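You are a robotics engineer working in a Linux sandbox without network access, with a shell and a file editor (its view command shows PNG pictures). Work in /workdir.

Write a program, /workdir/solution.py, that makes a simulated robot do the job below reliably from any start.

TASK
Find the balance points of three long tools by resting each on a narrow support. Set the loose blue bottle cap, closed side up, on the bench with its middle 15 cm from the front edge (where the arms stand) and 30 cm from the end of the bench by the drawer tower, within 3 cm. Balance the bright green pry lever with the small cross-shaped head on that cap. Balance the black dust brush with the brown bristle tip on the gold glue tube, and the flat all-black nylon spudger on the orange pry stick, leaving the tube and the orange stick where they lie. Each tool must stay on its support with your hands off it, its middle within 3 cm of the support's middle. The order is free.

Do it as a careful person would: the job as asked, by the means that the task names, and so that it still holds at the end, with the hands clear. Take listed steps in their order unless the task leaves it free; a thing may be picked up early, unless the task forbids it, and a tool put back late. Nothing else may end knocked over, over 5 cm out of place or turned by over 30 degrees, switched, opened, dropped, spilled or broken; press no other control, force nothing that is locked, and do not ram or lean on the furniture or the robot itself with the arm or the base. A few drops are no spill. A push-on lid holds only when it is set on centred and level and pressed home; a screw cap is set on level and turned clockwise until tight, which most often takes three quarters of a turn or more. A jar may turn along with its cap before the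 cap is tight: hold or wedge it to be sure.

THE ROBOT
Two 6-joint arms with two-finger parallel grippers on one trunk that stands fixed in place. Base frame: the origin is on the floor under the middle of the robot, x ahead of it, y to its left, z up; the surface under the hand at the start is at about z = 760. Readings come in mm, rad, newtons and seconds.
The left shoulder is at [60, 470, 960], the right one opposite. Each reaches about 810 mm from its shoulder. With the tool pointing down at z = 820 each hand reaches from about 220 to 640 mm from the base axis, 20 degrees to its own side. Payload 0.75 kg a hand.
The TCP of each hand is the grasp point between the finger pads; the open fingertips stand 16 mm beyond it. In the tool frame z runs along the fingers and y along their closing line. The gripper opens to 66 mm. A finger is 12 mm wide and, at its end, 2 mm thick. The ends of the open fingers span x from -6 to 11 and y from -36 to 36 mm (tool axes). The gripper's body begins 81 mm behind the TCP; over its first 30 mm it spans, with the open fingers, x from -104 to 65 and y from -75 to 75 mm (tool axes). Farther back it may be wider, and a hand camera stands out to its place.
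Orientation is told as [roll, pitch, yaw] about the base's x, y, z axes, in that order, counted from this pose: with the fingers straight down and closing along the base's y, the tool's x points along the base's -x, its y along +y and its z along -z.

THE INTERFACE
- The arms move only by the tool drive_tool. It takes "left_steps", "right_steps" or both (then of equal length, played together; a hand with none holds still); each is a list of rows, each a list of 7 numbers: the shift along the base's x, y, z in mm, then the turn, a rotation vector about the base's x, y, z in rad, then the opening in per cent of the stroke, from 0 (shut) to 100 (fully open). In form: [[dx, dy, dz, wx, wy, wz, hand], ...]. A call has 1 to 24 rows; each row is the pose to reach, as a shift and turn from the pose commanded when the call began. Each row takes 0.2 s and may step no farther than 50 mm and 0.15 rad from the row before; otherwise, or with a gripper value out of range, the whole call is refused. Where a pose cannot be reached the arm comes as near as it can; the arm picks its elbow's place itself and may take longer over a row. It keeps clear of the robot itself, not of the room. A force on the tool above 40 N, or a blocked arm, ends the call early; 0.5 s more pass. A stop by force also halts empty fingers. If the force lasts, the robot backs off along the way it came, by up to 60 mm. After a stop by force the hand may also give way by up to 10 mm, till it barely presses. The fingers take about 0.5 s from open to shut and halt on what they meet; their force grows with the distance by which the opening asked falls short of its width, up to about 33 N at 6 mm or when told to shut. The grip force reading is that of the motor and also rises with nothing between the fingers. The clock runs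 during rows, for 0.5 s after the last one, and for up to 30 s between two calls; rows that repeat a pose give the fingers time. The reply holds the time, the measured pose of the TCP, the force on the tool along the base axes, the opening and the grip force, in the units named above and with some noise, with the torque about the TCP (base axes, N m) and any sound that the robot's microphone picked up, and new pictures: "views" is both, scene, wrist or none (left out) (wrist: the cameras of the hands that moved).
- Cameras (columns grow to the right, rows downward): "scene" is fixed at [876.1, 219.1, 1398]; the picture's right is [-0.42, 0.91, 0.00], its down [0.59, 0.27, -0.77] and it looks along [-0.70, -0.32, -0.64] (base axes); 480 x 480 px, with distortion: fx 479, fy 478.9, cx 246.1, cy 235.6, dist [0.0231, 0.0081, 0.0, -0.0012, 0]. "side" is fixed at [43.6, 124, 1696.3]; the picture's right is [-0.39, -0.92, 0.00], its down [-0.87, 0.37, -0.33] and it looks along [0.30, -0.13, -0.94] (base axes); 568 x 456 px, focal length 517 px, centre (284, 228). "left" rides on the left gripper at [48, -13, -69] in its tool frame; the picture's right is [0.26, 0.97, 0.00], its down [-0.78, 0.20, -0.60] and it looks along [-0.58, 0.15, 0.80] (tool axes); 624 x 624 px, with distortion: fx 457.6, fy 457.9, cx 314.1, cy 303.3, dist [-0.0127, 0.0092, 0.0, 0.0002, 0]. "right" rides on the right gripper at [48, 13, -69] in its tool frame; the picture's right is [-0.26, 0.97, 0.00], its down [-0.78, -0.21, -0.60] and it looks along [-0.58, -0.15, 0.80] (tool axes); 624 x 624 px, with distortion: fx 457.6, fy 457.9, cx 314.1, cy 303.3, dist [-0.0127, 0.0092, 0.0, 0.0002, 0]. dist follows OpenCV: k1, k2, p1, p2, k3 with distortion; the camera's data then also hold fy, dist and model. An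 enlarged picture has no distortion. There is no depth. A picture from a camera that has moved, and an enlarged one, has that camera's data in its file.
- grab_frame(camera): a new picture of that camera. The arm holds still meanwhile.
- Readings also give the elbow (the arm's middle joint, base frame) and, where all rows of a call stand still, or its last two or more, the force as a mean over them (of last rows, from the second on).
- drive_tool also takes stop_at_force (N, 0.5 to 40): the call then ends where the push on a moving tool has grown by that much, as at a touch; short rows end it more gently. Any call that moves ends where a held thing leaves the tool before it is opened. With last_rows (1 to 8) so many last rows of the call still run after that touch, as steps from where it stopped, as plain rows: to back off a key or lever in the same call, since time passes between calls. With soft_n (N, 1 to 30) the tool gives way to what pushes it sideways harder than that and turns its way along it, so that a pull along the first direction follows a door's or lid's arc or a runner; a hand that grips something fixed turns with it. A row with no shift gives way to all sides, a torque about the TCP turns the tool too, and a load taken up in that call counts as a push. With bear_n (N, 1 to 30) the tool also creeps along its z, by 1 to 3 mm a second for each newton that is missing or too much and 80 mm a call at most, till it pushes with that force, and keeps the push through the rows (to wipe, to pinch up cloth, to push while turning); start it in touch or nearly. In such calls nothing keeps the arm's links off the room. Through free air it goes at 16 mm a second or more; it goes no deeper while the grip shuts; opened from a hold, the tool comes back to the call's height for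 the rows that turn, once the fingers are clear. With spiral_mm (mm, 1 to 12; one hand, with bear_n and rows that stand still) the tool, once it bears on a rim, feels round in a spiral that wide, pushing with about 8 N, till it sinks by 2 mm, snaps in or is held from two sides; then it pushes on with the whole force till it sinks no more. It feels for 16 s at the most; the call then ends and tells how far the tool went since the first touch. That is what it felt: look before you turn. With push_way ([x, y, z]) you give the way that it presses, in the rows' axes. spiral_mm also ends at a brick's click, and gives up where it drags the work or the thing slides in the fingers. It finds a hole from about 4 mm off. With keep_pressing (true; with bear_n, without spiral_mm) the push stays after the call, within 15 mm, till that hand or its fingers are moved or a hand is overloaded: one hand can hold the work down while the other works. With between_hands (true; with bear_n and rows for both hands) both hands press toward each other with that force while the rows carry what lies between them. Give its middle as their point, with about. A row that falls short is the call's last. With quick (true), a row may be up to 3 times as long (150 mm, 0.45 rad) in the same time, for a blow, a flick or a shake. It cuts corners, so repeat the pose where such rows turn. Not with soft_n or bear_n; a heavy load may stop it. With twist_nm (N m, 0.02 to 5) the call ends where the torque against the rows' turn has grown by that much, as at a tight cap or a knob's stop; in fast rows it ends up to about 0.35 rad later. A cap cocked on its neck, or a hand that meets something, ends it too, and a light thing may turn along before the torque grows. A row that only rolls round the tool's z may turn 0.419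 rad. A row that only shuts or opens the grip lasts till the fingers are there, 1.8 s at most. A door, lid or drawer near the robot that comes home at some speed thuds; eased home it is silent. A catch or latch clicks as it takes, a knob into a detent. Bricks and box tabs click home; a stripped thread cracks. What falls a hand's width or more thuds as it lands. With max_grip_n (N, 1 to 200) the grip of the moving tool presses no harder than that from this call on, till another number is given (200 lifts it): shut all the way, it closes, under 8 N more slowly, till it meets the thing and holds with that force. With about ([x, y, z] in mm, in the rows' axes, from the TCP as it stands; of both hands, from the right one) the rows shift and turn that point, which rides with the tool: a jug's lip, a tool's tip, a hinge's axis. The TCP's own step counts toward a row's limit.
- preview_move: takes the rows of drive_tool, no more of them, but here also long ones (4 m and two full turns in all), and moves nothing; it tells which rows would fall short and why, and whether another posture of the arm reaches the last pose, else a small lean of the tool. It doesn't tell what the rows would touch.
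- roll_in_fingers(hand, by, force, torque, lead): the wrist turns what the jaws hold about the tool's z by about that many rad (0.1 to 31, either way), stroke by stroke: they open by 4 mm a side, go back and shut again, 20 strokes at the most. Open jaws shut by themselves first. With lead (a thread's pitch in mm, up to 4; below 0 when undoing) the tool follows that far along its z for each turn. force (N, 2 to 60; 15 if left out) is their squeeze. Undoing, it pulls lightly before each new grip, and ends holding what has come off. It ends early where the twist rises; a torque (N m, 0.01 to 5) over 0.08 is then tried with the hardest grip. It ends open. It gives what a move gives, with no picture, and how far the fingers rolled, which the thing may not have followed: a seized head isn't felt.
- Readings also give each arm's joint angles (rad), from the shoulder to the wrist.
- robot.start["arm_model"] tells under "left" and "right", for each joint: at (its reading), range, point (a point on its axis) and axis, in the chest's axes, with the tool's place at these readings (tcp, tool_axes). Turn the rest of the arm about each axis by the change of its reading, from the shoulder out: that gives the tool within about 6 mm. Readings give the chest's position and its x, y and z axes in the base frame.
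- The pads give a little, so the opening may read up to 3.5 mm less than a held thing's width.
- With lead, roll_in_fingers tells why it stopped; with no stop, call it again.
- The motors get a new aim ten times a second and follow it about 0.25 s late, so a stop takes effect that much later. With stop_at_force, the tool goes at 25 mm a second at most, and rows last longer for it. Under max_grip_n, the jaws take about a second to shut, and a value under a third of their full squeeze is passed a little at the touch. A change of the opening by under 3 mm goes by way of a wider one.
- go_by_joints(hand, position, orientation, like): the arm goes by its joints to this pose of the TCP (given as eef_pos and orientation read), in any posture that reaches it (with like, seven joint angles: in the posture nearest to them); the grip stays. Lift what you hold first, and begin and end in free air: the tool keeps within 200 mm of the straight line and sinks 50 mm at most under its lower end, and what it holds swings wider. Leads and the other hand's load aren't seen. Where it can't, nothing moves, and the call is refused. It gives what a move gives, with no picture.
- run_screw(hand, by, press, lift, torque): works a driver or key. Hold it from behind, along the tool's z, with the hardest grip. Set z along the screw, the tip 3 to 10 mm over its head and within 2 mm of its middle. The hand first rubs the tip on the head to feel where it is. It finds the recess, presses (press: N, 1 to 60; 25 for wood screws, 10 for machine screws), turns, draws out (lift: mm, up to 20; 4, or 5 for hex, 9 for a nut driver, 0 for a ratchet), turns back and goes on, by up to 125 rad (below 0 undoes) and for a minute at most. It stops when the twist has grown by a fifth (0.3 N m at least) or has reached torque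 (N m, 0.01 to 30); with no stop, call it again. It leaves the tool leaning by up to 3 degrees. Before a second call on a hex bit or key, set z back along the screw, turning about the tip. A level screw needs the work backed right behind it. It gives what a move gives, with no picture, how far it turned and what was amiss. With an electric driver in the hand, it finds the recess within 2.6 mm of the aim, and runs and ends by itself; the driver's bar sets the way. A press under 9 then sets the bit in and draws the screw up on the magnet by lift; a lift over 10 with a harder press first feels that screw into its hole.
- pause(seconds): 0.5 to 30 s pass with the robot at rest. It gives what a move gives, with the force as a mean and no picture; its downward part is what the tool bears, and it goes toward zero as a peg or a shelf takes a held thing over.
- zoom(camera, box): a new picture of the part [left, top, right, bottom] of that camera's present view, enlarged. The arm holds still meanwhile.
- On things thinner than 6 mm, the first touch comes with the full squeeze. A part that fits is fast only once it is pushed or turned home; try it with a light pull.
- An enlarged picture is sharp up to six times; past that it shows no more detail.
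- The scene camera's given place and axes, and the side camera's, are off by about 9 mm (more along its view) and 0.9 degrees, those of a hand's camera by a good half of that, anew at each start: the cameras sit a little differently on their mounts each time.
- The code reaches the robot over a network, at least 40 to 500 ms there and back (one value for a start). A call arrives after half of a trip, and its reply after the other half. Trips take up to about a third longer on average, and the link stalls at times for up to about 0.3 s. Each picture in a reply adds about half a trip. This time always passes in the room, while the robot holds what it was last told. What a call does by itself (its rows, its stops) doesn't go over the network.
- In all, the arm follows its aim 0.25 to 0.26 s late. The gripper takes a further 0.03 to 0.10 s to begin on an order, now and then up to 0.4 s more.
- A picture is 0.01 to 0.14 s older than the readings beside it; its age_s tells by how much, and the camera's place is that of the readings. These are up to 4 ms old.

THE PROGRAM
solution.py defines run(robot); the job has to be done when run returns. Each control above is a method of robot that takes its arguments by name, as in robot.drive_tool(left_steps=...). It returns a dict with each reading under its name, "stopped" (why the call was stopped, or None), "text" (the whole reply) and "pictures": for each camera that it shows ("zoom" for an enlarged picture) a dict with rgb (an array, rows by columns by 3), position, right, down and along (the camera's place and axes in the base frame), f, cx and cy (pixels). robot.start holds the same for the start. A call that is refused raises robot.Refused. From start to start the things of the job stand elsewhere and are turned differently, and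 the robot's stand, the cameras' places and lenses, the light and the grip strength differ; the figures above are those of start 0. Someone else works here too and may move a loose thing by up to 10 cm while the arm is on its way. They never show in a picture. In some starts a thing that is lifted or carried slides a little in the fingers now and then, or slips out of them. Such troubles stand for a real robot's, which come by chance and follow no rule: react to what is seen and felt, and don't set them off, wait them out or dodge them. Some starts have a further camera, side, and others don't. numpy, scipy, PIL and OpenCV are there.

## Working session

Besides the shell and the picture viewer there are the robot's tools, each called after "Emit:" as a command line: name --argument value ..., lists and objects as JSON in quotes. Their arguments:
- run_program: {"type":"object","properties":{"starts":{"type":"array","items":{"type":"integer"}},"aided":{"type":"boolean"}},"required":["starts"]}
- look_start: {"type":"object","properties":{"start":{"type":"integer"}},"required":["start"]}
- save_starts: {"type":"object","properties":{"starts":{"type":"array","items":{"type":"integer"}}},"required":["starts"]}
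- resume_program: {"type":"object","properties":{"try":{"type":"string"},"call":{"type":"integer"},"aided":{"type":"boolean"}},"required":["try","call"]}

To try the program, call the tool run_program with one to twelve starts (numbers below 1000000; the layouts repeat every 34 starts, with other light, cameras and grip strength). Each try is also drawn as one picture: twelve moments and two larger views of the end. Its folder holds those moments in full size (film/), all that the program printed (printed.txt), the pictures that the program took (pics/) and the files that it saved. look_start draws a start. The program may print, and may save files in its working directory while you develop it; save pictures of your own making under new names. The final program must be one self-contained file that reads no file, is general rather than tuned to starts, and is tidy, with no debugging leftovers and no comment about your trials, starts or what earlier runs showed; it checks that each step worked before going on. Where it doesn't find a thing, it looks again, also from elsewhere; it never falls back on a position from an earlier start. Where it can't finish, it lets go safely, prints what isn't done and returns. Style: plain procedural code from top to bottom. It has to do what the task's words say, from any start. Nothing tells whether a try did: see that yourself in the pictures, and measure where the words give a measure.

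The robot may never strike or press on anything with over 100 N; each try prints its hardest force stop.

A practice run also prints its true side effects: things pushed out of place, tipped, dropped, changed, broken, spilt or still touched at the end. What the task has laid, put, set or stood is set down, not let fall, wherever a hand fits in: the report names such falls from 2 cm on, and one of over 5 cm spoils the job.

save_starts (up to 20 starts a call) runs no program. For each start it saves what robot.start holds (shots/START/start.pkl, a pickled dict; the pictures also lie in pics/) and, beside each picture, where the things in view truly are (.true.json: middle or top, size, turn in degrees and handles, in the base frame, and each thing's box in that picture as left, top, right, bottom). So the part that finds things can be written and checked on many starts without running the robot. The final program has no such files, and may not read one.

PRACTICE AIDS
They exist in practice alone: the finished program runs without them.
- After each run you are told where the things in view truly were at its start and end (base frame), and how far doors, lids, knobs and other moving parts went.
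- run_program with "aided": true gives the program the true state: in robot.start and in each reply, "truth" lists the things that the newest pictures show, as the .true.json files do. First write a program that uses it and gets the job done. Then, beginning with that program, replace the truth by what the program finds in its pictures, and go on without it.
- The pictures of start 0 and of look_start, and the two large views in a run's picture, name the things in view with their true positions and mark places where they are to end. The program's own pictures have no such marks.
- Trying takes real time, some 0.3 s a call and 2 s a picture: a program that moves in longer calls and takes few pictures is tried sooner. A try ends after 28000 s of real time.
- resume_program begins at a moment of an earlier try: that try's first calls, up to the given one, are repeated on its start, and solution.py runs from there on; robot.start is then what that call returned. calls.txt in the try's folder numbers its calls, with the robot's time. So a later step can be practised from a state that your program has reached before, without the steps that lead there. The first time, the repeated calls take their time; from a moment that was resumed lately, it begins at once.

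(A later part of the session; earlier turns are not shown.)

Emit:
run_program --starts '[687,704,682,684,685,688,689,690,692,694,695,683]'

```text
start 687: the program ran to its end; ended at 399 s after 135 calls; force stops 0; side effects: none; picture: runs/032_start687/film.png
truly, at the start (base frame, mm): bottle cap middle [470.0, -210.0, 768.0], turned -90.0 degrees; repair bench top [410.0, 310.0, 760.0], turned -90.0 degrees; pry lever middle [394.0, -266.0, 762.0], turned -90.0 degrees; dust brush middle [353.0, 126.0, 764.0], turned -90.0 degrees; glue tube middle [391.0, -93.0, 769.0], turned 0.0 degrees; nylon spudger middle [265.0, 105.0, 762.0], turned -90.0 degrees; pry stick middle [243.0, 215.0, 761.0], turned 108.0 degrees; glue cap middle [391.0, -52.0, 769.0], turned 0.0 degrees; charger switch middle [564.0, -216.0, 783.0], turned to -12.0 degrees (shut -12.0, open 12.0); screen cloth middle [569.0, -327.0, 763.0], its own corners [[496.0, -268.0, 763.0], [511.0, -395.0, 765.0], [639.0, -385.0, 763.0], [623.0, -258.0, 763.0]], 100% lying open; battery charger middle [640.0, -190.0, 787.0], turned -93.0 degrees; warming plate switch middle [622.0, -65.0, 791.0], turned to -12.0 degrees (shut -12.0, open 12.0); water bottle middle [521.0, -444.0, 844.0], turned 143.0 degrees; temperature dial middle [613.0, -28.0, 790.0], turned to 0.0 degrees (shut 0.0, open 120.0); battery clip middle [672.0, -192.0, 813.0], turned to -0.0 degrees (shut 0.0, open 100.0); screw dish middle [515.0, 75.0, 767.0], turned -90.0 degrees
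truly, at the end (base frame, mm): bottle cap middle [359.0, -202.0, 768.0], turned -90.0 degrees; repair bench top [410.0, 310.0, 760.0], turned -90.0 degrees; pry lever middle [364.0, -203.0, 778.0], turned -93.0 degrees; dust brush middle [385.0, -108.0, 772.0], turned -116.0 degrees; glue tube middle [392.0, -92.0, 769.0], turned 0.0 degrees; nylon spudger middle [242.0, 220.0, 765.0], turned -163.0 degrees; pry stick middle [243.0, 215.0, 761.0], turned 108.0 degrees; water bottle middle [521.0, -444.0, 844.0], turned 143.0 degrees; screen cloth middle [569.0, -327.0, 763.0], its own corners [[496.0, -268.0, 763.0], [511.0, -395.0, 765.0], [639.0, -385.0, 763.0], [623.0, -258.0, 763.0]], 100% lying open; charger switch middle [564.0, -216.0, 783.0], turned to -12.0 degrees (shut -12.0, open 12.0); glue cap middle [392.0, -51.0, 769.0], turned 0.0 degrees
truly, parts that move: charger switch turns from -12 (shut) to 12 (open) degrees: -12 at the start, -12 to -12 on the way, -12 at the end; warming plate switch turns from -12 (shut) to 12 (open) degrees: -12 at the start, -12 to -12 on the way, -12 at the end; temperature dial turns from 0 (shut) to 120 (open) degrees: 0 at the start, 0 to 0 on the way, 0 at the end; battery clip turns from 0 (shut) to 100 (open) degrees: -0 at the start, -0 to -0 on the way, -0 at the end; start key slides from 0 (shut) to 2 (open) mm: -0 at the start, -0 to -0 on the way, -0 at the end

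start 704: the program ran to its end; ended at 365 s after 127 calls; force stops 0; side effects: none; picture: runs/032_start704/film.png
truly, at the start (base frame, mm): bottle cap middle [520.0, -160.0, 768.0], turned -90.0 degrees; repair bench top [460.0, 360.0, 760.0], turned -90.0 degrees; pry lever middle [364.0, -279.0, 762.0], turned -90.0 degrees; dust brush middle [325.0, 94.0, 764.0], turned -90.0 degrees; glue tube middle [441.0, -43.0, 769.0], turned 0.0 degrees; nylon spudger middle [330.0, 195.0, 762.0], turned -90.0 degrees; pry stick middle [328.0, 298.0, 761.0], turned -147.0 degrees; glue cap middle [441.0, -2.0, 769.0], turned 0.0 degrees; screw dish middle [565.0, 125.0, 767.0], turned -90.0 degrees; charger switch middle [614.0, -166.0, 783.0], turned to -12.0 degrees (shut -12.0, open 12.0); screen cloth middle [619.0, -277.0, 763.0], its own corners [[546.0, -218.0, 763.0], [561.0, -345.0, 765.0], [689.0, -335.0, 763.0], [673.0, -208.0, 763.0]], 100% lying open; water bottle middle [604.0, -399.0, 844.0], turned -42.0 degrees; battery charger middle [690.0, -140.0, 787.0], turned -93.0 degrees; temperature dial middle [663.0, 22.0, 790.0], turned to 0.0 degrees (shut 0.0, open 120.0); battery clip middle [722.0, -142.0, 813.0], turned to -0.0 degrees (shut 0.0, open 100.0); warming plate switch middle [672.0, -15.0, 791.0], turned to -12.0 degrees (shut -12.0, open 12.0)
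truly, at the end (base frame, mm): bottle cap middle [412.0, -150.0, 768.0], turned -92.0 degrees; repair bench top [460.0, 360.0, 760.0], turned -90.0 degrees; pry lever middle [417.0, -149.0, 778.0], turned -89.0 degrees; dust brush middle [434.0, -60.0, 772.0], turned -111.0 degrees; glue tube middle [441.0, -43.0, 769.0], turned 0.0 degrees; nylon spudger middle [325.0, 294.0, 765.0], turned -56.0 degrees; pry stick middle [328.0, 298.0, 761.0], turned -147.0 degrees; water bottle middle [604.0, -399.0, 844.0], turned -42.0 degrees; screen cloth middle [619.0, -277.0, 763.0], its own corners [[546.0, -218.0, 763.0], [561.0, -345.0, 765.0], [689.0, -335.0, 763.0], [673.0, -208.0, 763.0]], 100% lying open
truly, parts that move: charger switch turns from -12 (shut) to 12 (open) degrees: -12 at the start, -12 to -12 on the way, -12 at the end; temperature dial turns from 0 (shut) to 120 (open) degrees: 0 at the start, 0 to 0 on the way, 0 at the end; battery clip turns from 0 (shut) to 100 (open) degrees: -0 at the start, -0 to -0 on the way, -0 at the end; warming plate switch turns from -12 (shut) to 12 (open) degrees: -12 at the start, -12 to -12 on the way, -12 at the end; wallet flap turns from 178 (shut) to 0 (open) degrees: 0 at the start, 0 to 0 on the way, 0 at the end; start key slides from 0 (shut) to 2 (open) mm: -0 at the start, -0 to -0 on the way, -0 at the end

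start 682: the program ran to its end; ended at 353 s after 126 calls; force stops 0; side effects: none; picture: runs/032_start682/film.png
truly, at the start (base frame, mm): bottle cap middle [520.0, -160.0, 768.0], turned -90.0 degrees; repair bench top [460.0, 360.0, 760.0], turned -90.0 degrees; pry lever middle [363.0, -339.0, 762.0], turned -90.0 degrees; dust brush middle [355.0, 42.0, 764.0], turned -90.0 degrees; glue tube middle [441.0, -43.0, 769.0], turned 0.0 degrees; nylon spudger middle [379.0, 72.0, 762.0], turned -90.0 degrees; pry stick middle [386.0, 349.0, 761.0], turned -26.0 degrees; glue cap middle [441.0, -2.0, 769.0], turned 0.0 degrees; screw dish middle [565.0, 125.0, 767.0], turned -90.0 degrees; temperature dial middle [663.0, 22.0, 790.0], turned to 0.0 degrees (shut 0.0, open 120.0); warming plate switch middle [672.0, -15.0, 791.0], turned to -12.0 degrees (shut -12.0, open 12.0); charger switch middle [614.0, -166.0, 783.0], turned to -12.0 degrees (shut -12.0, open 12.0); screen cloth middle [619.0, -277.0, 763.0], its own corners [[546.0, -218.0, 763.0], [561.0, -345.0, 765.0], [689.0, -335.0, 763.0], [673.0, -208.0, 763.0]], 100% lying open; water bottle middle [600.0, -403.0, 844.0], turned 111.0 degrees
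truly, at the end (base frame, mm): bottle cap middle [413.0, -148.0, 768.0], turned -90.0 degrees; repair bench top [460.0, 360.0, 760.0], turned -90.0 degrees; pry lever middle [420.0, -147.0, 778.0], turned -94.0 degrees; dust brush middle [437.0, -57.0, 773.0], turned -118.0 degrees; glue tube middle [442.0, -42.0, 769.0], turned 0.0 degrees; nylon spudger middle [380.0, 350.0, 765.0], turned -115.0 degrees; pry stick middle [386.0, 349.0, 761.0], turned -26.0 degrees; water bottle middle [600.0, -403.0, 844.0], turned 111.0 degrees; screen cloth middle [619.0, -277.0, 763.0], its own corners [[546.0, -218.0, 763.0], [561.0, -345.0, 765.0], [689.0, -335.0, 763.0], [673.0, -208.0, 763.0]], 100% lying open
truly, parts that move: temperature dial turns from 0 (shut) to 120 (open) degrees: 0 at the start, 0 to 0 on the way, 0 at the end; warming plate switch turns from -12 (shut) to 12 (open) degrees: -12 at the start, -12 to -12 on the way, -12 at the end; charger switch turns from -12 (shut) to 12 (open) degrees: -12 at the start, -12 to -12 on the way, -12 at the end; battery clip turns from 0 (shut) to 100 (open) degrees: -0 at the start, -0 to -0 on the way, -0 at the end; wallet flap turns from 178 (shut) to 0 (open) degrees: 0 at the start, 0 to 0 on the way, 0 at the end; start key slides from 0 (shut) to 2 (open) mm: -0 at the start, -0 to -0 on the way, -0 at the end; bath lid turns from 0 (shut) to 100 (open) degrees: -0 at the start, -0 to -0 on the way, -0 at the end

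start 684: the program ran to its end; ended at 506 s after 155 calls; force stops 0; side effects: none; picture: runs/032_start684/film.png
truly, at the start (base frame, mm): bottle cap middle [470.0, -210.0, 768.0], turned -90.0 degrees; repair bench top [410.0, 310.0, 760.0], turned -90.0 degrees; pry lever middle [265.0, -381.0, 762.0], turned -90.0 degrees; dust brush middle [444.0, 16.0, 764.0], turned -90.0 degrees; glue tube middle [391.0, -93.0, 769.0], turned 0.0 degrees; nylon spudger middle [277.0, 73.0, 762.0], turned -90.0 degrees; pry stick middle [481.0, 258.0, 761.0], turned -10.0 degrees; glue cap middle [391.0, -52.0, 769.0], turned 0.0 degrees; screw dish middle [515.0, 75.0, 767.0], turned -90.0 degrees; charger switch middle [564.0, -216.0, 783.0], turned to -12.0 degrees (shut -12.0, open 12.0); water bottle middle [520.0, -438.0, 844.0], turned 70.0 degrees; screen cloth middle [569.0, -327.0, 763.0], its own corners [[496.0, -268.0, 763.0], [511.0, -395.0, 765.0], [639.0, -385.0, 763.0], [623.0, -258.0, 763.0]], 100% lying open; temperature dial middle [613.0, -28.0, 790.0], turned to 0.0 degrees (shut 0.0, open 120.0); battery charger middle [640.0, -190.0, 787.0], turned -93.0 degrees; battery clip middle [672.0, -192.0, 813.0], turned to -0.0 degrees (shut 0.0, open 100.0); warming plate switch middle [622.0, -65.0, 791.0], turned to -12.0 degrees (shut -12.0, open 12.0)
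truly, at the end (base frame, mm): bottle cap middle [359.0, -200.0, 768.0], turned -105.0 degrees; repair bench top [410.0, 310.0, 760.0], turned -90.0 degrees; pry lever middle [363.0, -201.0, 778.0], turned -89.0 degrees; dust brush middle [384.0, -107.0, 773.0], turned -119.0 degrees; glue tube middle [391.0, -93.0, 769.0], turned 0.0 degrees; nylon spudger middle [476.0, 237.0, 765.0], turned -3.0 degrees; pry stick middle [481.0, 258.0, 761.0], turned -10.0 degrees; water bottle middle [520.0, -438.0, 844.0], turned 70.0 degrees; screen cloth middle [569.0, -327.0, 763.0], its own corners [[496.0, -268.0, 763.0], [511.0, -395.0, 765.0], [639.0, -385.0, 763.0], [623.0, -258.0, 763.0]], 100% lying open; charger switch middle [564.0, -216.0, 783.0], turned to -12.0 degrees (shut -12.0, open 12.0); glue cap middle [391.0, -52.0, 769.0], turned 0.0 degrees
truly, parts that move: charger switch turns from -12 (shut) to 12 (open) degrees: -12 at the start, -12 to -12 on the way, -12 at the end; temperature dial turns from 0 (shut) to 120 (open) degrees: 0 at the start, 0 to 0 on the way, 0 at the end; battery clip turns from 0 (shut) to 100 (open) degrees: -0 at the start, -0 to -0 on the way, -0 at the end; warming plate switch turns from -12 (shut) to 12 (open) degrees: -12 at the start, -12 to -12 on the way, -12 at the end; wallet flap turns from 178 (shut) to 0 (open) degrees: 0 at the start, 0 to 0 on the way, 0 at the end; plus contact pin slides from 0 (shut) to 1 (open) mm: -0 at the start, -0 to -0 on the way, -0 at the end; start key slides from 0 (shut) to 2 (open) mm: -0 at the start, -0 to -0 on the way, -0 at the end
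brush: the right arm was stopped: stopped in row 5 (right hand): the held thing left the tool; the commanded pose is now the measured one

start 685: the program ran to its end; ended at 366 s after 131 calls; force stops 0; side effects: none; picture: runs/032_start685/film.png
truly, at the start (base frame, mm): bottle cap middle [520.0, -210.0, 768.0], turned -90.0 degrees; repair bench top [460.0, 310.0, 760.0], turned -90.0 degrees; pry lever middle [407.0, -354.0, 762.0], turned -90.0 degrees; dust brush middle [476.0, -2.0, 764.0], turned -90.0 degrees; glue tube middle [441.0, -93.0, 769.0], turned 0.0 degrees; nylon spudger middle [407.0, 218.0, 762.0], turned -90.0 degrees; pry stick middle [474.0, 139.0, 761.0], turned 34.0 degrees; glue cap middle [441.0, -52.0, 769.0], turned 0.0 degrees; screw dish middle [565.0, 75.0, 767.0], turned -90.0 degrees; temperature dial middle [663.0, -28.0, 790.0], turned to 0.0 degrees (shut 0.0, open 120.0); warming plate switch middle [672.0, -65.0, 791.0], turned to -12.0 degrees (shut -12.0, open 12.0); charger switch middle [614.0, -216.0, 783.0], turned to -12.0 degrees (shut -12.0, open 12.0)
truly, at the end (base frame, mm): bottle cap middle [411.0, -198.0, 768.0], turned -104.0 degrees; repair bench top [460.0, 310.0, 760.0], turned -90.0 degrees; pry lever middle [417.0, -198.0, 778.0], turned -93.0 degrees; dust brush middle [436.0, -108.0, 773.0], turned -119.0 degrees; glue tube middle [441.0, -93.0, 769.0], turned 0.0 degrees; nylon spudger middle [469.0, 135.0, 765.0], turned -55.0 degrees; pry stick middle [474.0, 139.0, 761.0], turned 34.0 degrees; water bottle middle [615.0, -457.0, 844.0], turned -20.0 degrees; screen cloth middle [619.0, -327.0, 763.0], its own corners [[546.0, -268.0, 763.0], [561.0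, -395.0, 765.0], [689.0, -385.0, 763.0], [673.0, -258.0, 763.0]], 100% lying open; charger switch middle [614.0, -216.0, 783.0], turned to -12.0 degrees (shut -12.0, open 12.0); glue cap middle [441.0, -52.0, 769.0], turned 0.0 degrees
truly, parts that move: temperature dial turns from 0 (shut) to 120 (open) degrees: 0 at the start, 0 to 0 on the way, 0 at the end; warming plate switch turns from -12 (shut) to 12 (open) degrees: -12 at the start, -12 to -12 on the way, -12 at the end; charger switch turns from -12 (shut) to 12 (open) degrees: -12 at the start, -12 to -12 on the way, -12 at the end; battery clip turns from 0 (shut) to 100 (open) degrees: -0 at the start, -0 to -0 on the way, -0 at the end; wallet flap turns from 178 (shut) to 0 (open) degrees: 0 at the start, 0 to 0 on the way, 0 at the end; start key slides from 0 (shut) to 2 (open) mm: -0 at the start, -0 to -0 on the way, -0 at the end; bath lid turns from 0 (shut) to 100 (open) degrees: -0 at the start, -0 to -0 on the way, -0 at the end

start 688: the program ran to its end; ended at 375 s after 128 calls; force stops 0; side effects: none; picture: runs/032_start688/film.png
truly, at the start (base frame, mm): bottle cap middle [520.0, -60.0, 768.0], turned -90.0 degrees; repair bench top [460.0, 460.0, 760.0], turned -90.0 degrees; pry lever middle [294.0, -173.0, 762.0], turned -90.0 degrees; dust brush middle [462.0, 128.0, 764.0], turned -90.0 degrees; glue tube middle [441.0, 57.0, 769.0], turned 0.0 degrees; nylon spudger middle [378.0, 191.0, 762.0], turned -90.0 degrees; pry stick middle [352.0, 297.0, 761.0], turned 176.0 degrees; glue cap middle [441.0, 98.0, 769.0], turned 0.0 degrees; screw dish middle [565.0, 225.0, 767.0], turned -90.0 degrees; temperature dial middle [663.0, 122.0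, 790.0], turned to 0.0 degrees (shut 0.0, open 120.0); warming plate switch middle [672.0, 85.0, 791.0], turned to -12.0 degrees (shut -12.0, open 12.0); warming plate middle [780.0, 140.0, 795.0], turned -88.0 degrees; charger switch middle [614.0, -66.0, 783.0], turned to -12.0 degrees (shut -12.0, open 12.0)
truly, at the end (base frame, mm): bottle cap middle [409.0, -51.0, 768.0], turned -89.0 degrees; repair bench top [460.0, 460.0, 760.0], turned -90.0 degrees; pry lever middle [414.0, -56.0, 778.0], turned -136.0 degrees; dust brush middle [432.0, 35.0, 770.0], turned -105.0 degrees; glue tube middle [441.0, 58.0, 769.0], turned 0.0 degrees; nylon spudger middle [346.0, 297.0, 765.0], turned -94.0 degrees; pry stick middle [352.0, 297.0, 761.0], turned 176.0 degrees; water bottle middle [624.0, -292.0, 844.0], turned -34.0 degrees; screw dish middle [565.0, 225.0, 767.0], turned -90.0 degrees; glue cap middle [441.0, 99.0, 769.0], turned 0.0 degrees
truly, parts that move: temperature dial turns from 0 (shut) to 120 (open) degrees: 0 at the start, 0 to 0 on the way, 0 at the end; warming plate switch turns from -12 (shut) to 12 (open) degrees: -12 at the start, -12 to -12 on the way, -12 at the end; charger switch turns from -12 (shut) to 12 (open) degrees: -12 at the start, -12 to -12 on the way, -12 at the end; battery clip turns from 0 (shut) to 100 (open) degrees: -0 at the start, -0 to -0 on the way, -0 at the end; start key slides from 0 (shut) to 2 (open) mm: -0 at the start, -0 to -0 on the way, -0 at the end; bath lid turns from 0 (shut) to 100 (open) degrees: -0 at the start, -0 to -0 on the way, -0 at the end

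start 689: the program ran to its end; ended at 365 s after 129 calls; force stops 0; side effects: none; picture: runs/032_start689/film.png
truly, at the start (base frame, mm): bottle cap middle [520.0, -160.0, 768.0], turned -90.0 degrees; repair bench top [460.0, 360.0, 760.0], turned -90.0 degrees; pry lever middle [365.0, -272.0, 762.0], turned -90.0 degrees; dust brush middle [374.0, 46.0, 764.0], turned -90.0 degrees; glue tube middle [441.0, -43.0, 769.0], turned 0.0 degrees; nylon spudger middle [393.0, 105.0, 762.0], turned -90.0 degrees; pry stick middle [490.0, 278.0, 761.0], turned -71.0 degrees; glue cap middle [441.0, -2.0, 769.0], turned 0.0 degrees; screw dish middle [565.0, 125.0, 767.0], turned -90.0 degrees; temperature dial middle [663.0, 22.0, 790.0], turned to 0.0 degrees (shut 0.0, open 120.0); warming plate switch middle [672.0, -15.0, 791.0], turned to -12.0 degrees (shut -12.0, open 12.0); charger switch middle [614.0, -166.0, 783.0], turned to -12.0 degrees (shut -12.0, open 12.0); screen cloth middle [619.0, -277.0, 763.0], its own corners [[546.0, -218.0, 763.0], [561.0, -345.0, 765.0], [689.0, -335.0, 763.0], [673.0, -208.0, 763.0]], 100% lying open; warming plate middle [780.0, 40.0, 795.0], turned -88.0 degrees; water bottle middle [606.0, -406.0, 844.0], turned 174.0 degrees
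truly, at the end (base frame, mm): bottle cap middle [411.0, -155.0, 768.0], turned -89.0 degrees; repair bench top [460.0, 360.0, 760.0], turned -90.0 degrees; pry lever middle [417.0, -155.0, 778.0], turned -90.0 degrees; dust brush middle [433.0, -60.0, 772.0], turned -116.0 degrees; glue tube middle [442.0, -42.0, 769.0], turned 0.0 degrees; nylon spudger middle [487.0, 283.0, 765.0], turned -161.0 degrees; pry stick middle [490.0, 278.0, 761.0], turned -71.0 degrees; water bottle middle [606.0, -406.0, 844.0], turned 174.0 degrees; screen cloth middle [619.0, -277.0, 763.0], its own corners [[546.0, -218.0, 763.0], [561.0, -345.0, 765.0], [689.0, -335.0, 763.0], [673.0, -208.0, 763.0]], 100% lying open
truly, parts that move: temperature dial turns from 0 (shut) to 120 (open) degrees: 0 at the start, 0 to 0 on the way, 0 at the end; warming plate switch turns from -12 (shut) to 12 (open) degrees: -12 at the start, -12 to -12 on the way, -12 at the end; charger switch turns from -12 (shut) to 12 (open) degrees: -12 at the start, -12 to -12 on the way, -12 at the end; battery clip turns from 0 (shut) to 100 (open) degrees: -0 at the start, -0 to -0 on the way, -0 at the end; wallet flap turns from 178 (shut) to 0 (open) degrees: 0 at the start, 0 to 0 on the way, 0 at the end

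start 690: the program ran to its end; ended at 428 s after 138 calls; force stops 0; side effects: none; picture: runs/032_start690/film.png
truly, at the start (base frame, mm): bottle cap middle [470.0, -210.0, 768.0], turned -90.0 degrees; repair bench top [410.0, 310.0, 760.0], turned -90.0 degrees; pry lever middle [436.0, -293.0, 762.0], turned -90.0 degrees; dust brush middle [334.0, 55.0, 764.0], turned -90.0 degrees; glue tube middle [391.0, -93.0, 769.0], turned 0.0 degrees; nylon spudger middle [295.0, 142.0, 762.0], turned -90.0 degrees; pry stick middle [433.0, 154.0, 761.0], turned -40.0 degrees; glue cap middle [391.0, -52.0, 769.0], turned 0.0 degrees; charger switch middle [564.0, -216.0, 783.0], turned to -12.0 degrees (shut -12.0, open 12.0); water bottle middle [532.0, -452.0, 844.0], turned -25.0 degrees; screen cloth middle [569.0, -327.0, 763.0], its own corners [[496.0, -268.0, 763.0], [511.0, -395.0, 765.0], [639.0, -385.0, 763.0], [623.0, -258.0, 763.0]], 100% lying open; battery charger middle [640.0, -190.0, 787.0], turned -93.0 degrees; screw dish middle [515.0, 75.0, 767.0], turned -90.0 degrees; battery clip middle [672.0, -192.0, 813.0], turned to -0.0 degrees (shut 0.0, open 100.0); warming plate switch middle [622.0, -65.0, 791.0], turned to -12.0 degrees (shut -12.0, open 12.0); temperature dial middle [613.0, -28.0, 790.0], turned to 0.0 degrees (shut 0.0, open 120.0)
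truly, at the end (base frame, mm): bottle cap middle [364.0, -196.0, 768.0], turned -108.0 degrees; repair bench top [410.0, 310.0, 760.0], turned -90.0 degrees; pry lever middle [369.0, -196.0, 778.0], turned -92.0 degrees; dust brush middle [387.0, -107.0, 773.0], turned -116.0 degrees; glue tube middle [391.0, -93.0, 769.0], turned 0.0 degrees; nylon spudger middle [428.0, 158.0, 765.0], turned -130.0 degrees; pry stick middle [433.0, 154.0, 761.0], turned -40.0 degrees; water bottle middle [532.0, -452.0, 844.0], turned -25.0 degrees; screen cloth middle [569.0, -327.0, 763.0], its own corners [[496.0, -268.0, 763.0], [511.0, -395.0, 765.0], [639.0, -385.0, 763.0], [623.0, -258.0, 763.0]], 100% lying open; charger switch middle [564.0, -216.0, 783.0], turned to -12.0 degrees (shut -12.0, open 12.0); glue cap middle [391.0, -52.0, 769.0], turned 0.0 degrees
truly, parts that move: charger switch turns from -12 (shut) to 12 (open) degrees: -12 at the start, -12 to -12 on the way, -12 at the end; battery clip turns from 0 (shut) to 100 (open) degrees: -0 at the start, -0 to -0 on the way, -0 at the end; warming plate switch turns from -12 (shut) to 12 (open) degrees: -12 at the start, -12 to -12 on the way, -12 at the end; temperature dial turns from 0 (shut) to 120 (open) degrees: 0 at the start, 0 to 0 on the way, 0 at the end; wallet flap turns from 178 (shut) to 0 (open) degrees: 0 at the start, 0 to 0 on the way, 0 at the end; minus contact pin slides from 0 (shut) to 1 (open) mm: -0 at the start, -0 to -0 on the way, -0 at the end; plus contact pin slides from 0 (shut) to 1 (open) mm: -0 at the start, -0 to -0 on the way, -0 at the end; start key slides from 0 (shut) to 2 (open) mm: -0 at the start, -0 to -0 on the way, -0 at the end

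start 692: the program ran to its end; ended at 476 s after 161 calls; force stops 0; side effects: none; picture: runs/032_start692/film.png
truly, at the start (base frame, mm): bottle cap middle [470.0, -210.0, 768.0], turned -90.0 degrees; repair bench top [410.0, 310.0, 760.0], turned -90.0 degrees; pry lever middle [332.0, -333.0, 762.0], turned -90.0 degrees; dust brush middle [324.0, 1.0, 764.0], turned -90.0 degrees; glue tube middle [391.0, -93.0, 769.0], turned 0.0 degrees; nylon spudger middle [349.0, 37.0, 762.0], turned -90.0 degrees; pry stick middle [271.0, 211.0, 761.0], turned -126.0 degrees; glue cap middle [391.0, -52.0, 769.0], turned 0.0 degrees; screw dish middle [515.0, 75.0, 767.0], turned -90.0 degrees; charger switch middle [564.0, -216.0, 783.0], turned to -12.0 degrees (shut -12.0, open 12.0); temperature dial middle [613.0, -28.0, 790.0], turned to 0.0 degrees (shut 0.0, open 120.0); water bottle middle [551.0, -452.0, 844.0], turned -137.0 degrees; screen cloth middle [569.0, -327.0, 763.0], its own corners [[496.0, -268.0, 763.0], [511.0, -395.0, 765.0], [639.0, -385.0, 763.0], [623.0, -258.0, 763.0]], 100% lying open; warming plate switch middle [622.0, -65.0, 791.0], turned to -12.0 degrees (shut -12.0, open 12.0); battery charger middle [640.0, -190.0, 787.0], turned -93.0 degrees; battery clip middle [672.0, -192.0, 813.0], turned to -0.0 degrees (shut 0.0, open 100.0)
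truly, at the end (base frame, mm): bottle cap middle [366.0, -191.0, 768.0], turned -90.0 degrees; repair bench top [410.0, 310.0, 760.0], turned -90.0 degrees; pry lever middle [371.0, -192.0, 778.0], turned -97.0 degrees; dust brush middle [395.0, -105.0, 773.0], turned -64.0 degrees; glue tube middle [391.0, -90.0, 769.0], turned -1.0 degrees; nylon spudger middle [268.0, 208.0, 765.0], turned -35.0 degrees; pry stick middle [271.0, 211.0, 761.0], turned -126.0 degrees; water bottle middle [551.0, -452.0, 844.0], turned -137.0 degrees; screen cloth middle [569.0, -327.0, 763.0], its own corners [[496.0, -268.0, 763.0], [511.0, -395.0, 765.0], [639.0, -385.0, 763.0], [623.0, -258.0, 763.0]], 100% lying open; charger switch middle [564.0, -216.0, 783.0], turned to -12.0 degrees (shut -12.0, open 12.0); glue cap middle [392.0, -49.0, 769.0], turned -1.0 degrees
truly, parts that move: charger switch turns from -12 (shut) to 12 (open) degrees: -12 at the start, -12 to -12 on the way, -12 at the end; temperature dial turns from 0 (shut) to 120 (open) degrees: 0 at the start, 0 to 0 on the way, 0 at the end; warming plate switch turns from -12 (shut) to 12 (open) degrees: -12 at the start, -12 to -12 on the way, -12 at the end; battery clip turns from 0 (shut) to 100 (open) degrees: -0 at the start, -0 to -0 on the way, -0 at the end; minus contact pin slides from 0 (shut) to 1 (open) mm: -0 at the start, -0 to -0 on the way, -0 at the end; plus contact pin slides from 0 (shut) to 1 (open) mm: -0 at the start, -0 to -0 on the way, -0 at the end; start key slides from 0 (shut) to 2 (open) mm: -0 at the start, -0 to -0 on the way, -0 at the end; bath lid turns from 0 (shut) to 100 (open) degrees: -0 at the start, -0 to -0 on the way, -0 at the end

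start 694: the program ran to its end; ended at 394 s after 138 calls; force stops 0; side effects: none; picture: runs/032_start694/film.png
truly, at the start (base frame, mm): bottle cap middle [520.0, -210.0, 768.0], turned -90.0 degrees; repair bench top [460.0, 310.0, 760.0], turned -90.0 degrees; pry lever middle [471.0, -255.0, 762.0], turned -90.0 degrees; dust brush middle [477.0, -16.0, 764.0], turned -90.0 degrees; glue tube middle [441.0, -93.0, 769.0], turned 0.0 degrees; nylon spudger middle [358.0, 198.0, 762.0], turned -90.0 degrees; pry stick middle [381.0, 282.0, 761.0], turned -156.0 degrees; glue cap middle [441.0, -52.0, 769.0], turned 0.0 degrees; screw dish middle [565.0, 75.0, 767.0], turned -90.0 degrees; charger switch middle [614.0, -216.0, 783.0], turned to -12.0 degrees (shut -12.0, open 12.0); warming plate switch middle [672.0, -65.0, 791.0], turned to -12.0 degrees (shut -12.0, open 12.0); temperature dial middle [663.0, -28.0, 790.0], turned to 0.0 degrees (shut 0.0, open 120.0); battery charger middle [690.0, -190.0, 787.0], turned -93.0 degrees; screen cloth middle [619.0, -327.0, 763.0], its own corners [[546.0, -268.0, 763.0], [561.0, -395.0, 765.0], [689.0, -385.0, 763.0], [673.0, -258.0, 763.0]], 100% lying open; battery clip middle [722.0, -192.0, 813.0], turned to -0.0 degrees (shut 0.0, open 100.0); water bottle middle [577.0, -452.0, 844.0], turned -49.0 degrees
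truly, at the end (base frame, mm): bottle cap middle [412.0, -198.0, 768.0], turned -90.0 degrees; repair bench top [460.0, 310.0, 760.0], turned -90.0 degrees; pry lever middle [414.0, -199.0, 778.0], turned -123.0 degrees; dust brush middle [435.0, -107.0, 773.0], turned -118.0 degrees; glue tube middle [441.0, -93.0, 769.0], turned 0.0 degrees; nylon spudger middle [377.0, 279.0, 765.0], turned -67.0 degrees; pry stick middle [381.0, 282.0, 761.0], turned -156.0 degrees; water bottle middle [577.0, -452.0, 844.0], turned -49.0 degrees; screen cloth middle [619.0, -327.0, 763.0], its own corners [[546.0, -268.0, 763.0], [561.0, -395.0, 765.0], [689.0, -385.0, 763.0], [673.0, -258.0, 763.0]], 100% lying open; charger switch middle [614.0, -216.0, 783.0], turned to -12.0 degrees (shut -12.0, open 12.0); glue cap middle [441.0, -52.0, 769.0], turned 0.0 degrees
truly, parts that move: charger switch turns from -12 (shut) to 12 (open) degrees: -12 at the start, -12 to -12 on the way, -12 at the end; warming plate switch turns from -12 (shut) to 12 (open) degrees: -12 at the start, -12 to -12 on the way, -12 at the end; temperature dial turns from 0 (shut) to 120 (open) degrees: 0 at the start, 0 to 0 on the way, 0 at the end; battery clip turns from 0 (shut) to 100 (open) degrees: -0 at the start, -0 to -0 on the way, -0 at the end; wallet flap turns from 178 (shut) to 0 (open) degrees: 0 at the start, 0 to 0 on the way, 0 at the end; start key slides from 0 (shut) to 2 (open) mm: -0 at the start, -0 to -0 on the way, -0 at the end

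start 695: the program ran to its end; ended at 408 s after 137 calls; force stops 0; side effects: none; picture: runs/032_start695/film.png
truly, at the start (base frame, mm): bottle cap middle [520.0, -160.0, 768.0], turned -90.0 degrees; repair bench top [460.0, 360.0, 760.0], turned -90.0 degrees; pry lever middle [386.0, -362.0, 762.0], turned -90.0 degrees; dust brush middle [399.0, 46.0, 764.0], turned -90.0 degrees; glue tube middle [441.0, -43.0, 769.0], turned 0.0 degrees; nylon spudger middle [339.0, 110.0, 762.0], turned -90.0 degrees; pry stick middle [423.0, 175.0, 761.0], turned -78.0 degrees; glue cap middle [441.0, -2.0, 769.0], turned 0.0 degrees; screw dish middle [565.0, 125.0, 767.0], turned -90.0 degrees; water bottle middle [579.0, -403.0, 844.0], turned -129.0 degrees; charger switch middle [614.0, -166.0, 783.0], turned to -12.0 degrees (shut -12.0, open 12.0); screen cloth middle [619.0, -277.0, 763.0], its own corners [[546.0, -218.0, 763.0], [561.0, -345.0, 765.0], [689.0, -335.0, 763.0], [673.0, -208.0, 763.0]], 100% lying open; temperature dial middle [663.0, 22.0, 790.0], turned to 0.0 degrees (shut 0.0, open 120.0); warming plate switch middle [672.0, -15.0, 791.0], turned to -12.0 degrees (shut -12.0, open 12.0); battery charger middle [690.0, -140.0, 787.0], turned -93.0 degrees; battery clip middle [722.0, -142.0, 813.0], turned to -0.0 degrees (shut 0.0, open 100.0)
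truly, at the end (base frame, mm): bottle cap middle [411.0, -148.0, 768.0], turned -91.0 degrees; repair bench top [460.0, 360.0, 760.0], turned -90.0 degrees; pry lever middle [416.0, -149.0, 778.0], turned -94.0 degrees; dust brush middle [435.0, -56.0, 773.0], turned -118.0 degrees; glue tube middle [442.0, -41.0, 769.0], turned 0.0 degrees; nylon spudger middle [421.0, 181.0, 765.0], turned -168.0 degrees; pry stick middle [423.0, 175.0, 761.0], turned -78.0 degrees; water bottle middle [579.0, -403.0, 844.0], turned -129.0 degrees; screen cloth middle [619.0, -277.0, 763.0], its own corners [[546.0, -218.0, 763.0], [561.0, -345.0, 765.0], [689.0, -335.0, 763.0], [673.0, -208.0, 763.0]], 100% lying open
truly, parts that move: charger switch turns from -12 (shut) to 12 (open) degrees: -12 at the start, -12 to -12 on the way, -12 at the end; temperature dial turns from 0 (shut) to 120 (open) degrees: 0 at the start, 0 to 0 on the way, 0 at the end; warming plate switch turns from -12 (shut) to 12 (open) degrees: -12 at the start, -12 to -12 on the way, -12 at the end; battery clip turns from 0 (shut) to 100 (open) degrees: -0 at the start, -0 to -0 on the way, -0 at the end; start key slides from 0 (shut) to 2 (open) mm: -0 at the start, -0 to -0 on the way, -0 at the end; bath lid turns from 0 (shut) to 100 (open) degrees: -0 at the start, -0 to -0 on the way, -0 at the end
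brush: the jaws missed the brush

start 683: the program ran to its end; ended at 370 s after 124 calls; force stops 0; side effects: none; picture: runs/032_start683/film.png
truly, at the start (base frame, mm): bottle cap middle [520.0, -160.0, 768.0], turned -90.0 degrees; repair bench top [460.0, 360.0, 760.0], turned -90.0 degrees; pry lever middle [388.0, -261.0, 762.0], turned -90.0 degrees; dust brush middle [521.0, 49.0, 764.0], turned -90.0 degrees; glue tube middle [441.0, -43.0, 769.0], turned 0.0 degrees; nylon spudger middle [435.0, 197.0, 762.0], turned -90.0 degrees; pry stick middle [458.0, 329.0, 761.0], turned 149.0 degrees; glue cap middle [441.0, -2.0, 769.0], turned 0.0 degrees; screw dish middle [565.0, 125.0, 767.0], turned -90.0 degrees; temperature dial middle [663.0, 22.0, 790.0], turned to 0.0 degrees (shut 0.0, open 120.0); warming plate switch middle [672.0, -15.0, 791.0], turned to -12.0 degrees (shut -12.0, open 12.0); charger switch middle [614.0, -166.0, 783.0], turned to -12.0 degrees (shut -12.0, open 12.0); water bottle middle [576.0, -399.0, 844.0], turned -175.0 degrees; screen cloth middle [619.0, -277.0, 763.0], its own corners [[546.0, -218.0, 763.0], [561.0, -345.0, 765.0], [689.0, -335.0, 763.0], [673.0, -208.0, 763.0]], 100% lying open
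truly, at the end (base frame, mm): bottle cap middle [411.0, -151.0, 768.0], turned -90.0 degrees; repair bench top [460.0, 360.0, 760.0], turned -90.0 degrees; pry lever middle [415.0, -151.0, 778.0], turned -88.0 degrees; dust brush middle [436.0, -57.0, 773.0], turned -119.0 degrees; glue tube middle [441.0, -43.0, 769.0], turned 0.0 degrees; nylon spudger middle [452.0, 332.0, 765.0], turned -121.0 degrees; pry stick middle [458.0, 329.0, 761.0], turned 149.0 degrees; water bottle middle [576.0, -399.0, 844.0], turned -175.0 degrees; screen cloth middle [619.0, -277.0, 763.0], its own corners [[546.0, -218.0, 763.0], [561.0, -345.0, 765.0], [689.0, -335.0, 763.0], [673.0, -208.0, 763.0]], 100% lying open
truly, parts that move: temperature dial turns from 0 (shut) to 120 (open) degrees: 0 at the start, 0 to 0 on the way, 0 at the end; warming plate switch turns from -12 (shut) to 12 (open) degrees: -12 at the start, -12 to -12 on the way, -12 at the end; charger switch turns from -12 (shut) to 12 (open) degrees: -12 at the start, -12 to -12 on the way, -12 at the end; battery clip turns from 0 (shut) to 100 (open) degrees: -0 at the start, -0 to -0 on the way, -0 at the end; wallet flap turns from 178 (shut) to 0 (open) degrees: 0 at the start, 0 to 0 on the way, 0 at the end; start key slides from 0 (shut) to 2 (open) mm: -0 at the start, -0 to -0 on the way, -0 at the end; bath lid turns from 0 (shut) to 100 (open) degrees: -0 at the start, -0 to -0 on the way, -0 at the end
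```

```bash
cd /workdir && cmp solution.py <(cat src/[a-g]_*.py | grep -v '^ *TRACE(') && echo "solution.py is the tidy build"; ls runs/032_start688 runs/032_start688/film; ls runs/032_start688/pics | tail -30 | tr '\n' ' '; cat runs/032_start*/printed.txt
```

```text
solution.py is the tidy build
runs/032_start688:
calls.txt
film
film.png
pics
printed.txt
solution.py

runs/032_start688/film:
00_0s.png
01_19s.png
02_58s.png
03_83s.png
04_102s.png
05_125s.png
06_150s.png
07_180s.png
08_218s.png
09_273s.png
10_323s.png
11_375s.png
139_right.json 139_right.png 140_right.json 140_right.png 141_right.json 141_right.png 142_right.json 142_right.png 144_right.json 144_right.png 148_right.json 148_right.png 149_right.json 149_right.png 152_left.json 152_left.png 153_left.json 153_left.png 154_left.json 154_left.png 155_left.json 155_left.png 158_right.json 158_right.png 159_right.json 159_right.png 160_right.json 160_right.png 161_right.json 161_right.png brush: the right arm was stopped: stopped in row 5 (right hand): the held thing left the tool; the commanded pose is now the measured one
brush: the jaws missed the brush
```

View /workdir/runs/032_start688/film.png

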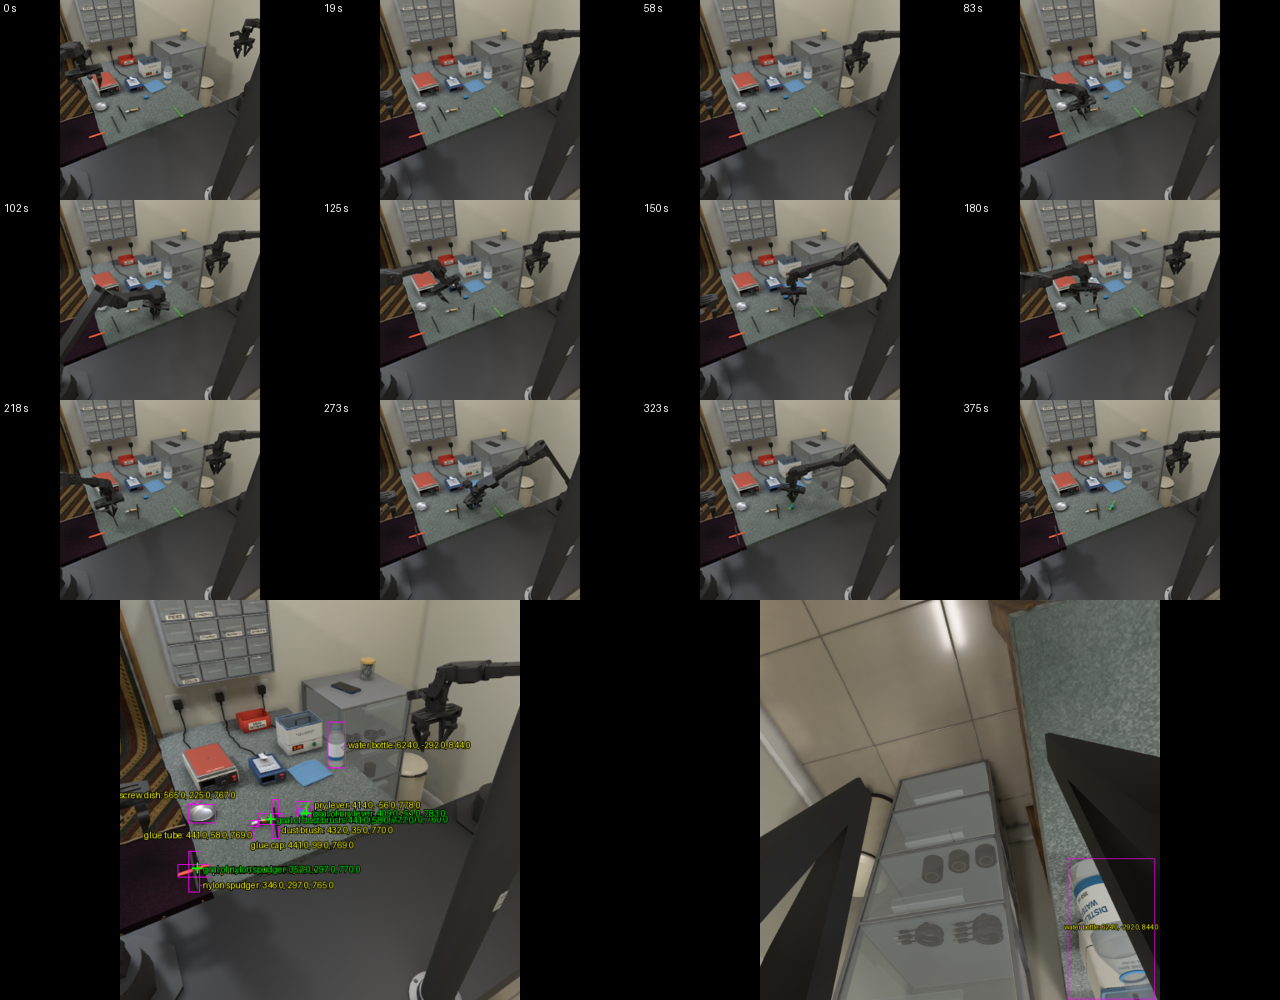

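View /workdir/runs/032_start684/film.png

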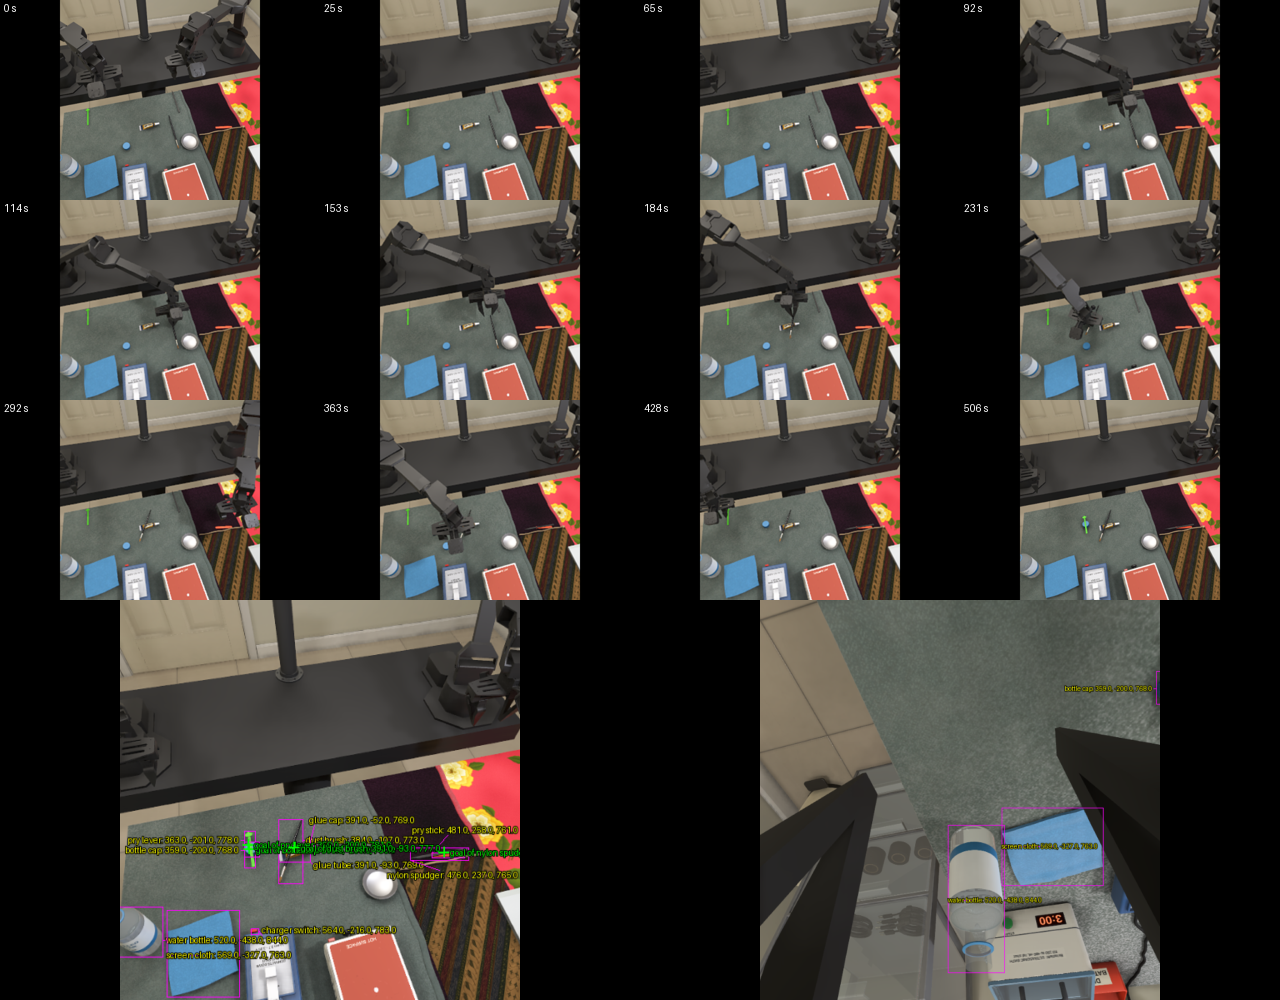

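```bash
cd /workdir && ls runs/032_start684/pics/*.png | tail -9 | tr '\n' ' '; python - <<'E'
import cv2,glob,numpy as np
def last(run,k): return sorted(glob.glob(f'runs/{run}/pics/*.png'))[k]
ims=[cv2.imread(f'runs/032_start688/pics/{n}.png') for n in ('148_right','149_right')]
ims+= [cv2.imread(last('032_start684',k)) for k in (-6,-5)]
ims=[np.clip(i.astype(float)*1.3,0,255).astype(np.uint8) for i in ims]
cv2.imwrite('v/end32.png',np.vstack([np.hstack(ims[:2]),np.hstack(ims[2:])]))
E
```

```text
runs/032_start684/pics/182_right.png runs/032_start684/pics/183_right.png runs/032_start684/pics/184_right.png runs/032_start684/pics/187_left.png runs/032_start684/pics/188_left.png runs/032_start684/pics/190_right.png runs/032_start684/pics/191_right.png runs/032_start684/pics/192_right.png runs/032_start684/pics/193_right.png 
```

View /workdir/v/end32.png

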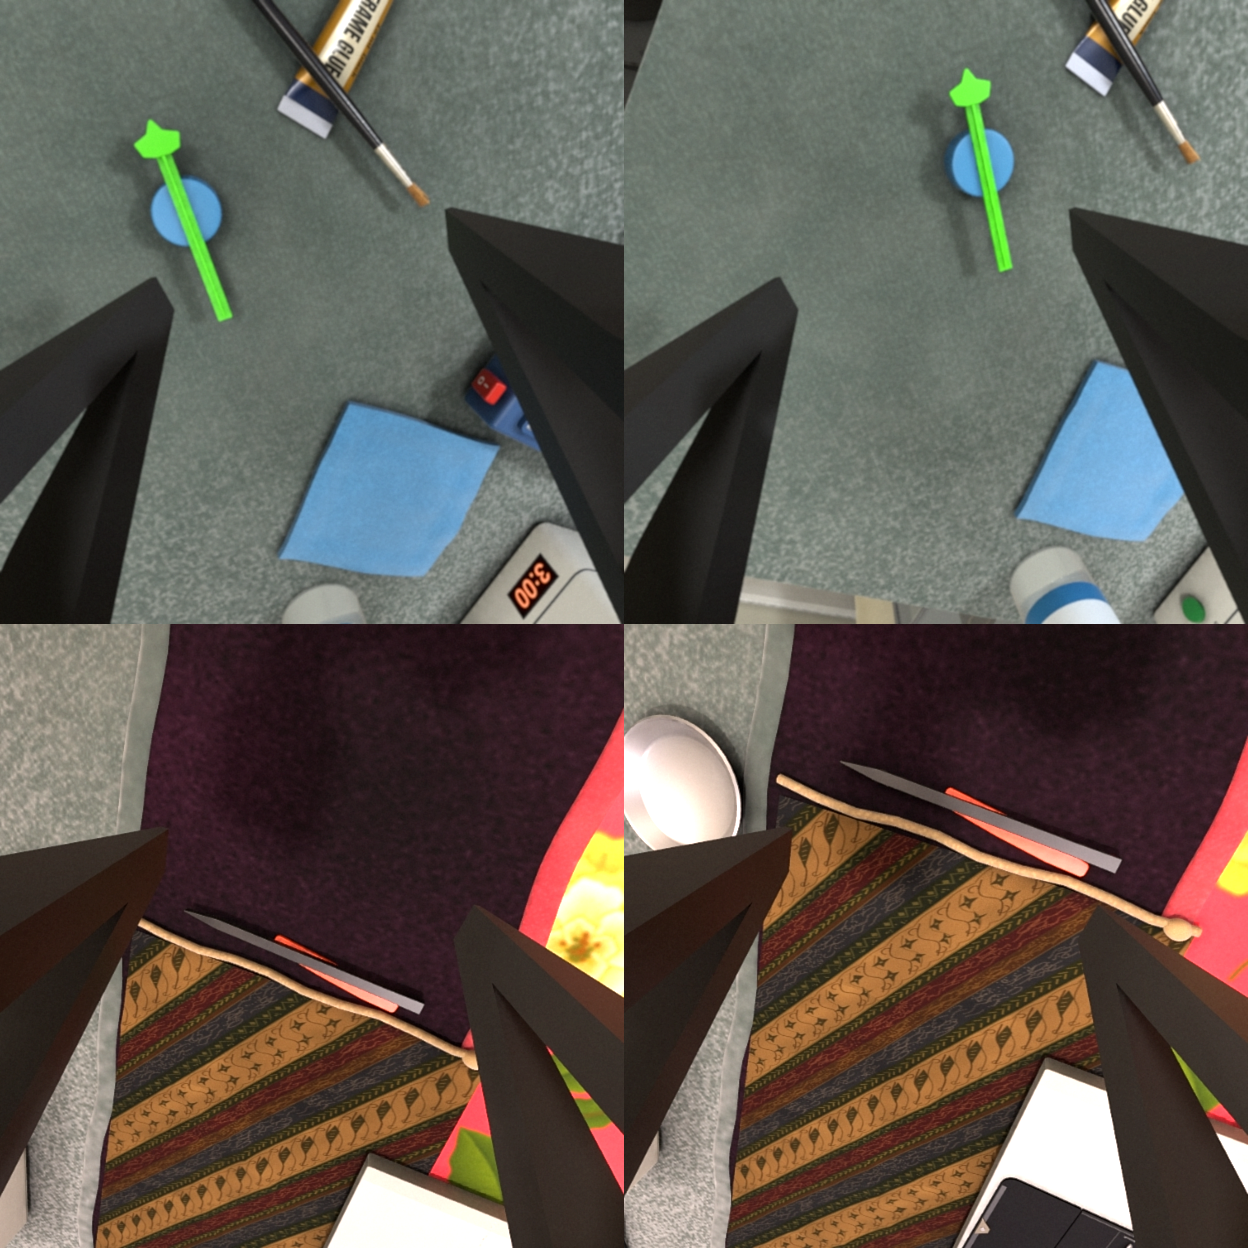

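```bash
cd /workdir && python - <<'E'
import cv2,numpy as np
ims=[cv2.imread(f'runs/032_start688/pics/{n}.png') for n in ('152_left','153_left')]
ims=[np.clip(i.astype(float)*1.3,0,255).astype(np.uint8) for i in ims]
cv2.imwrite('v/end32b.png',np.hstack(ims))
E
```

```text
(no output)
```

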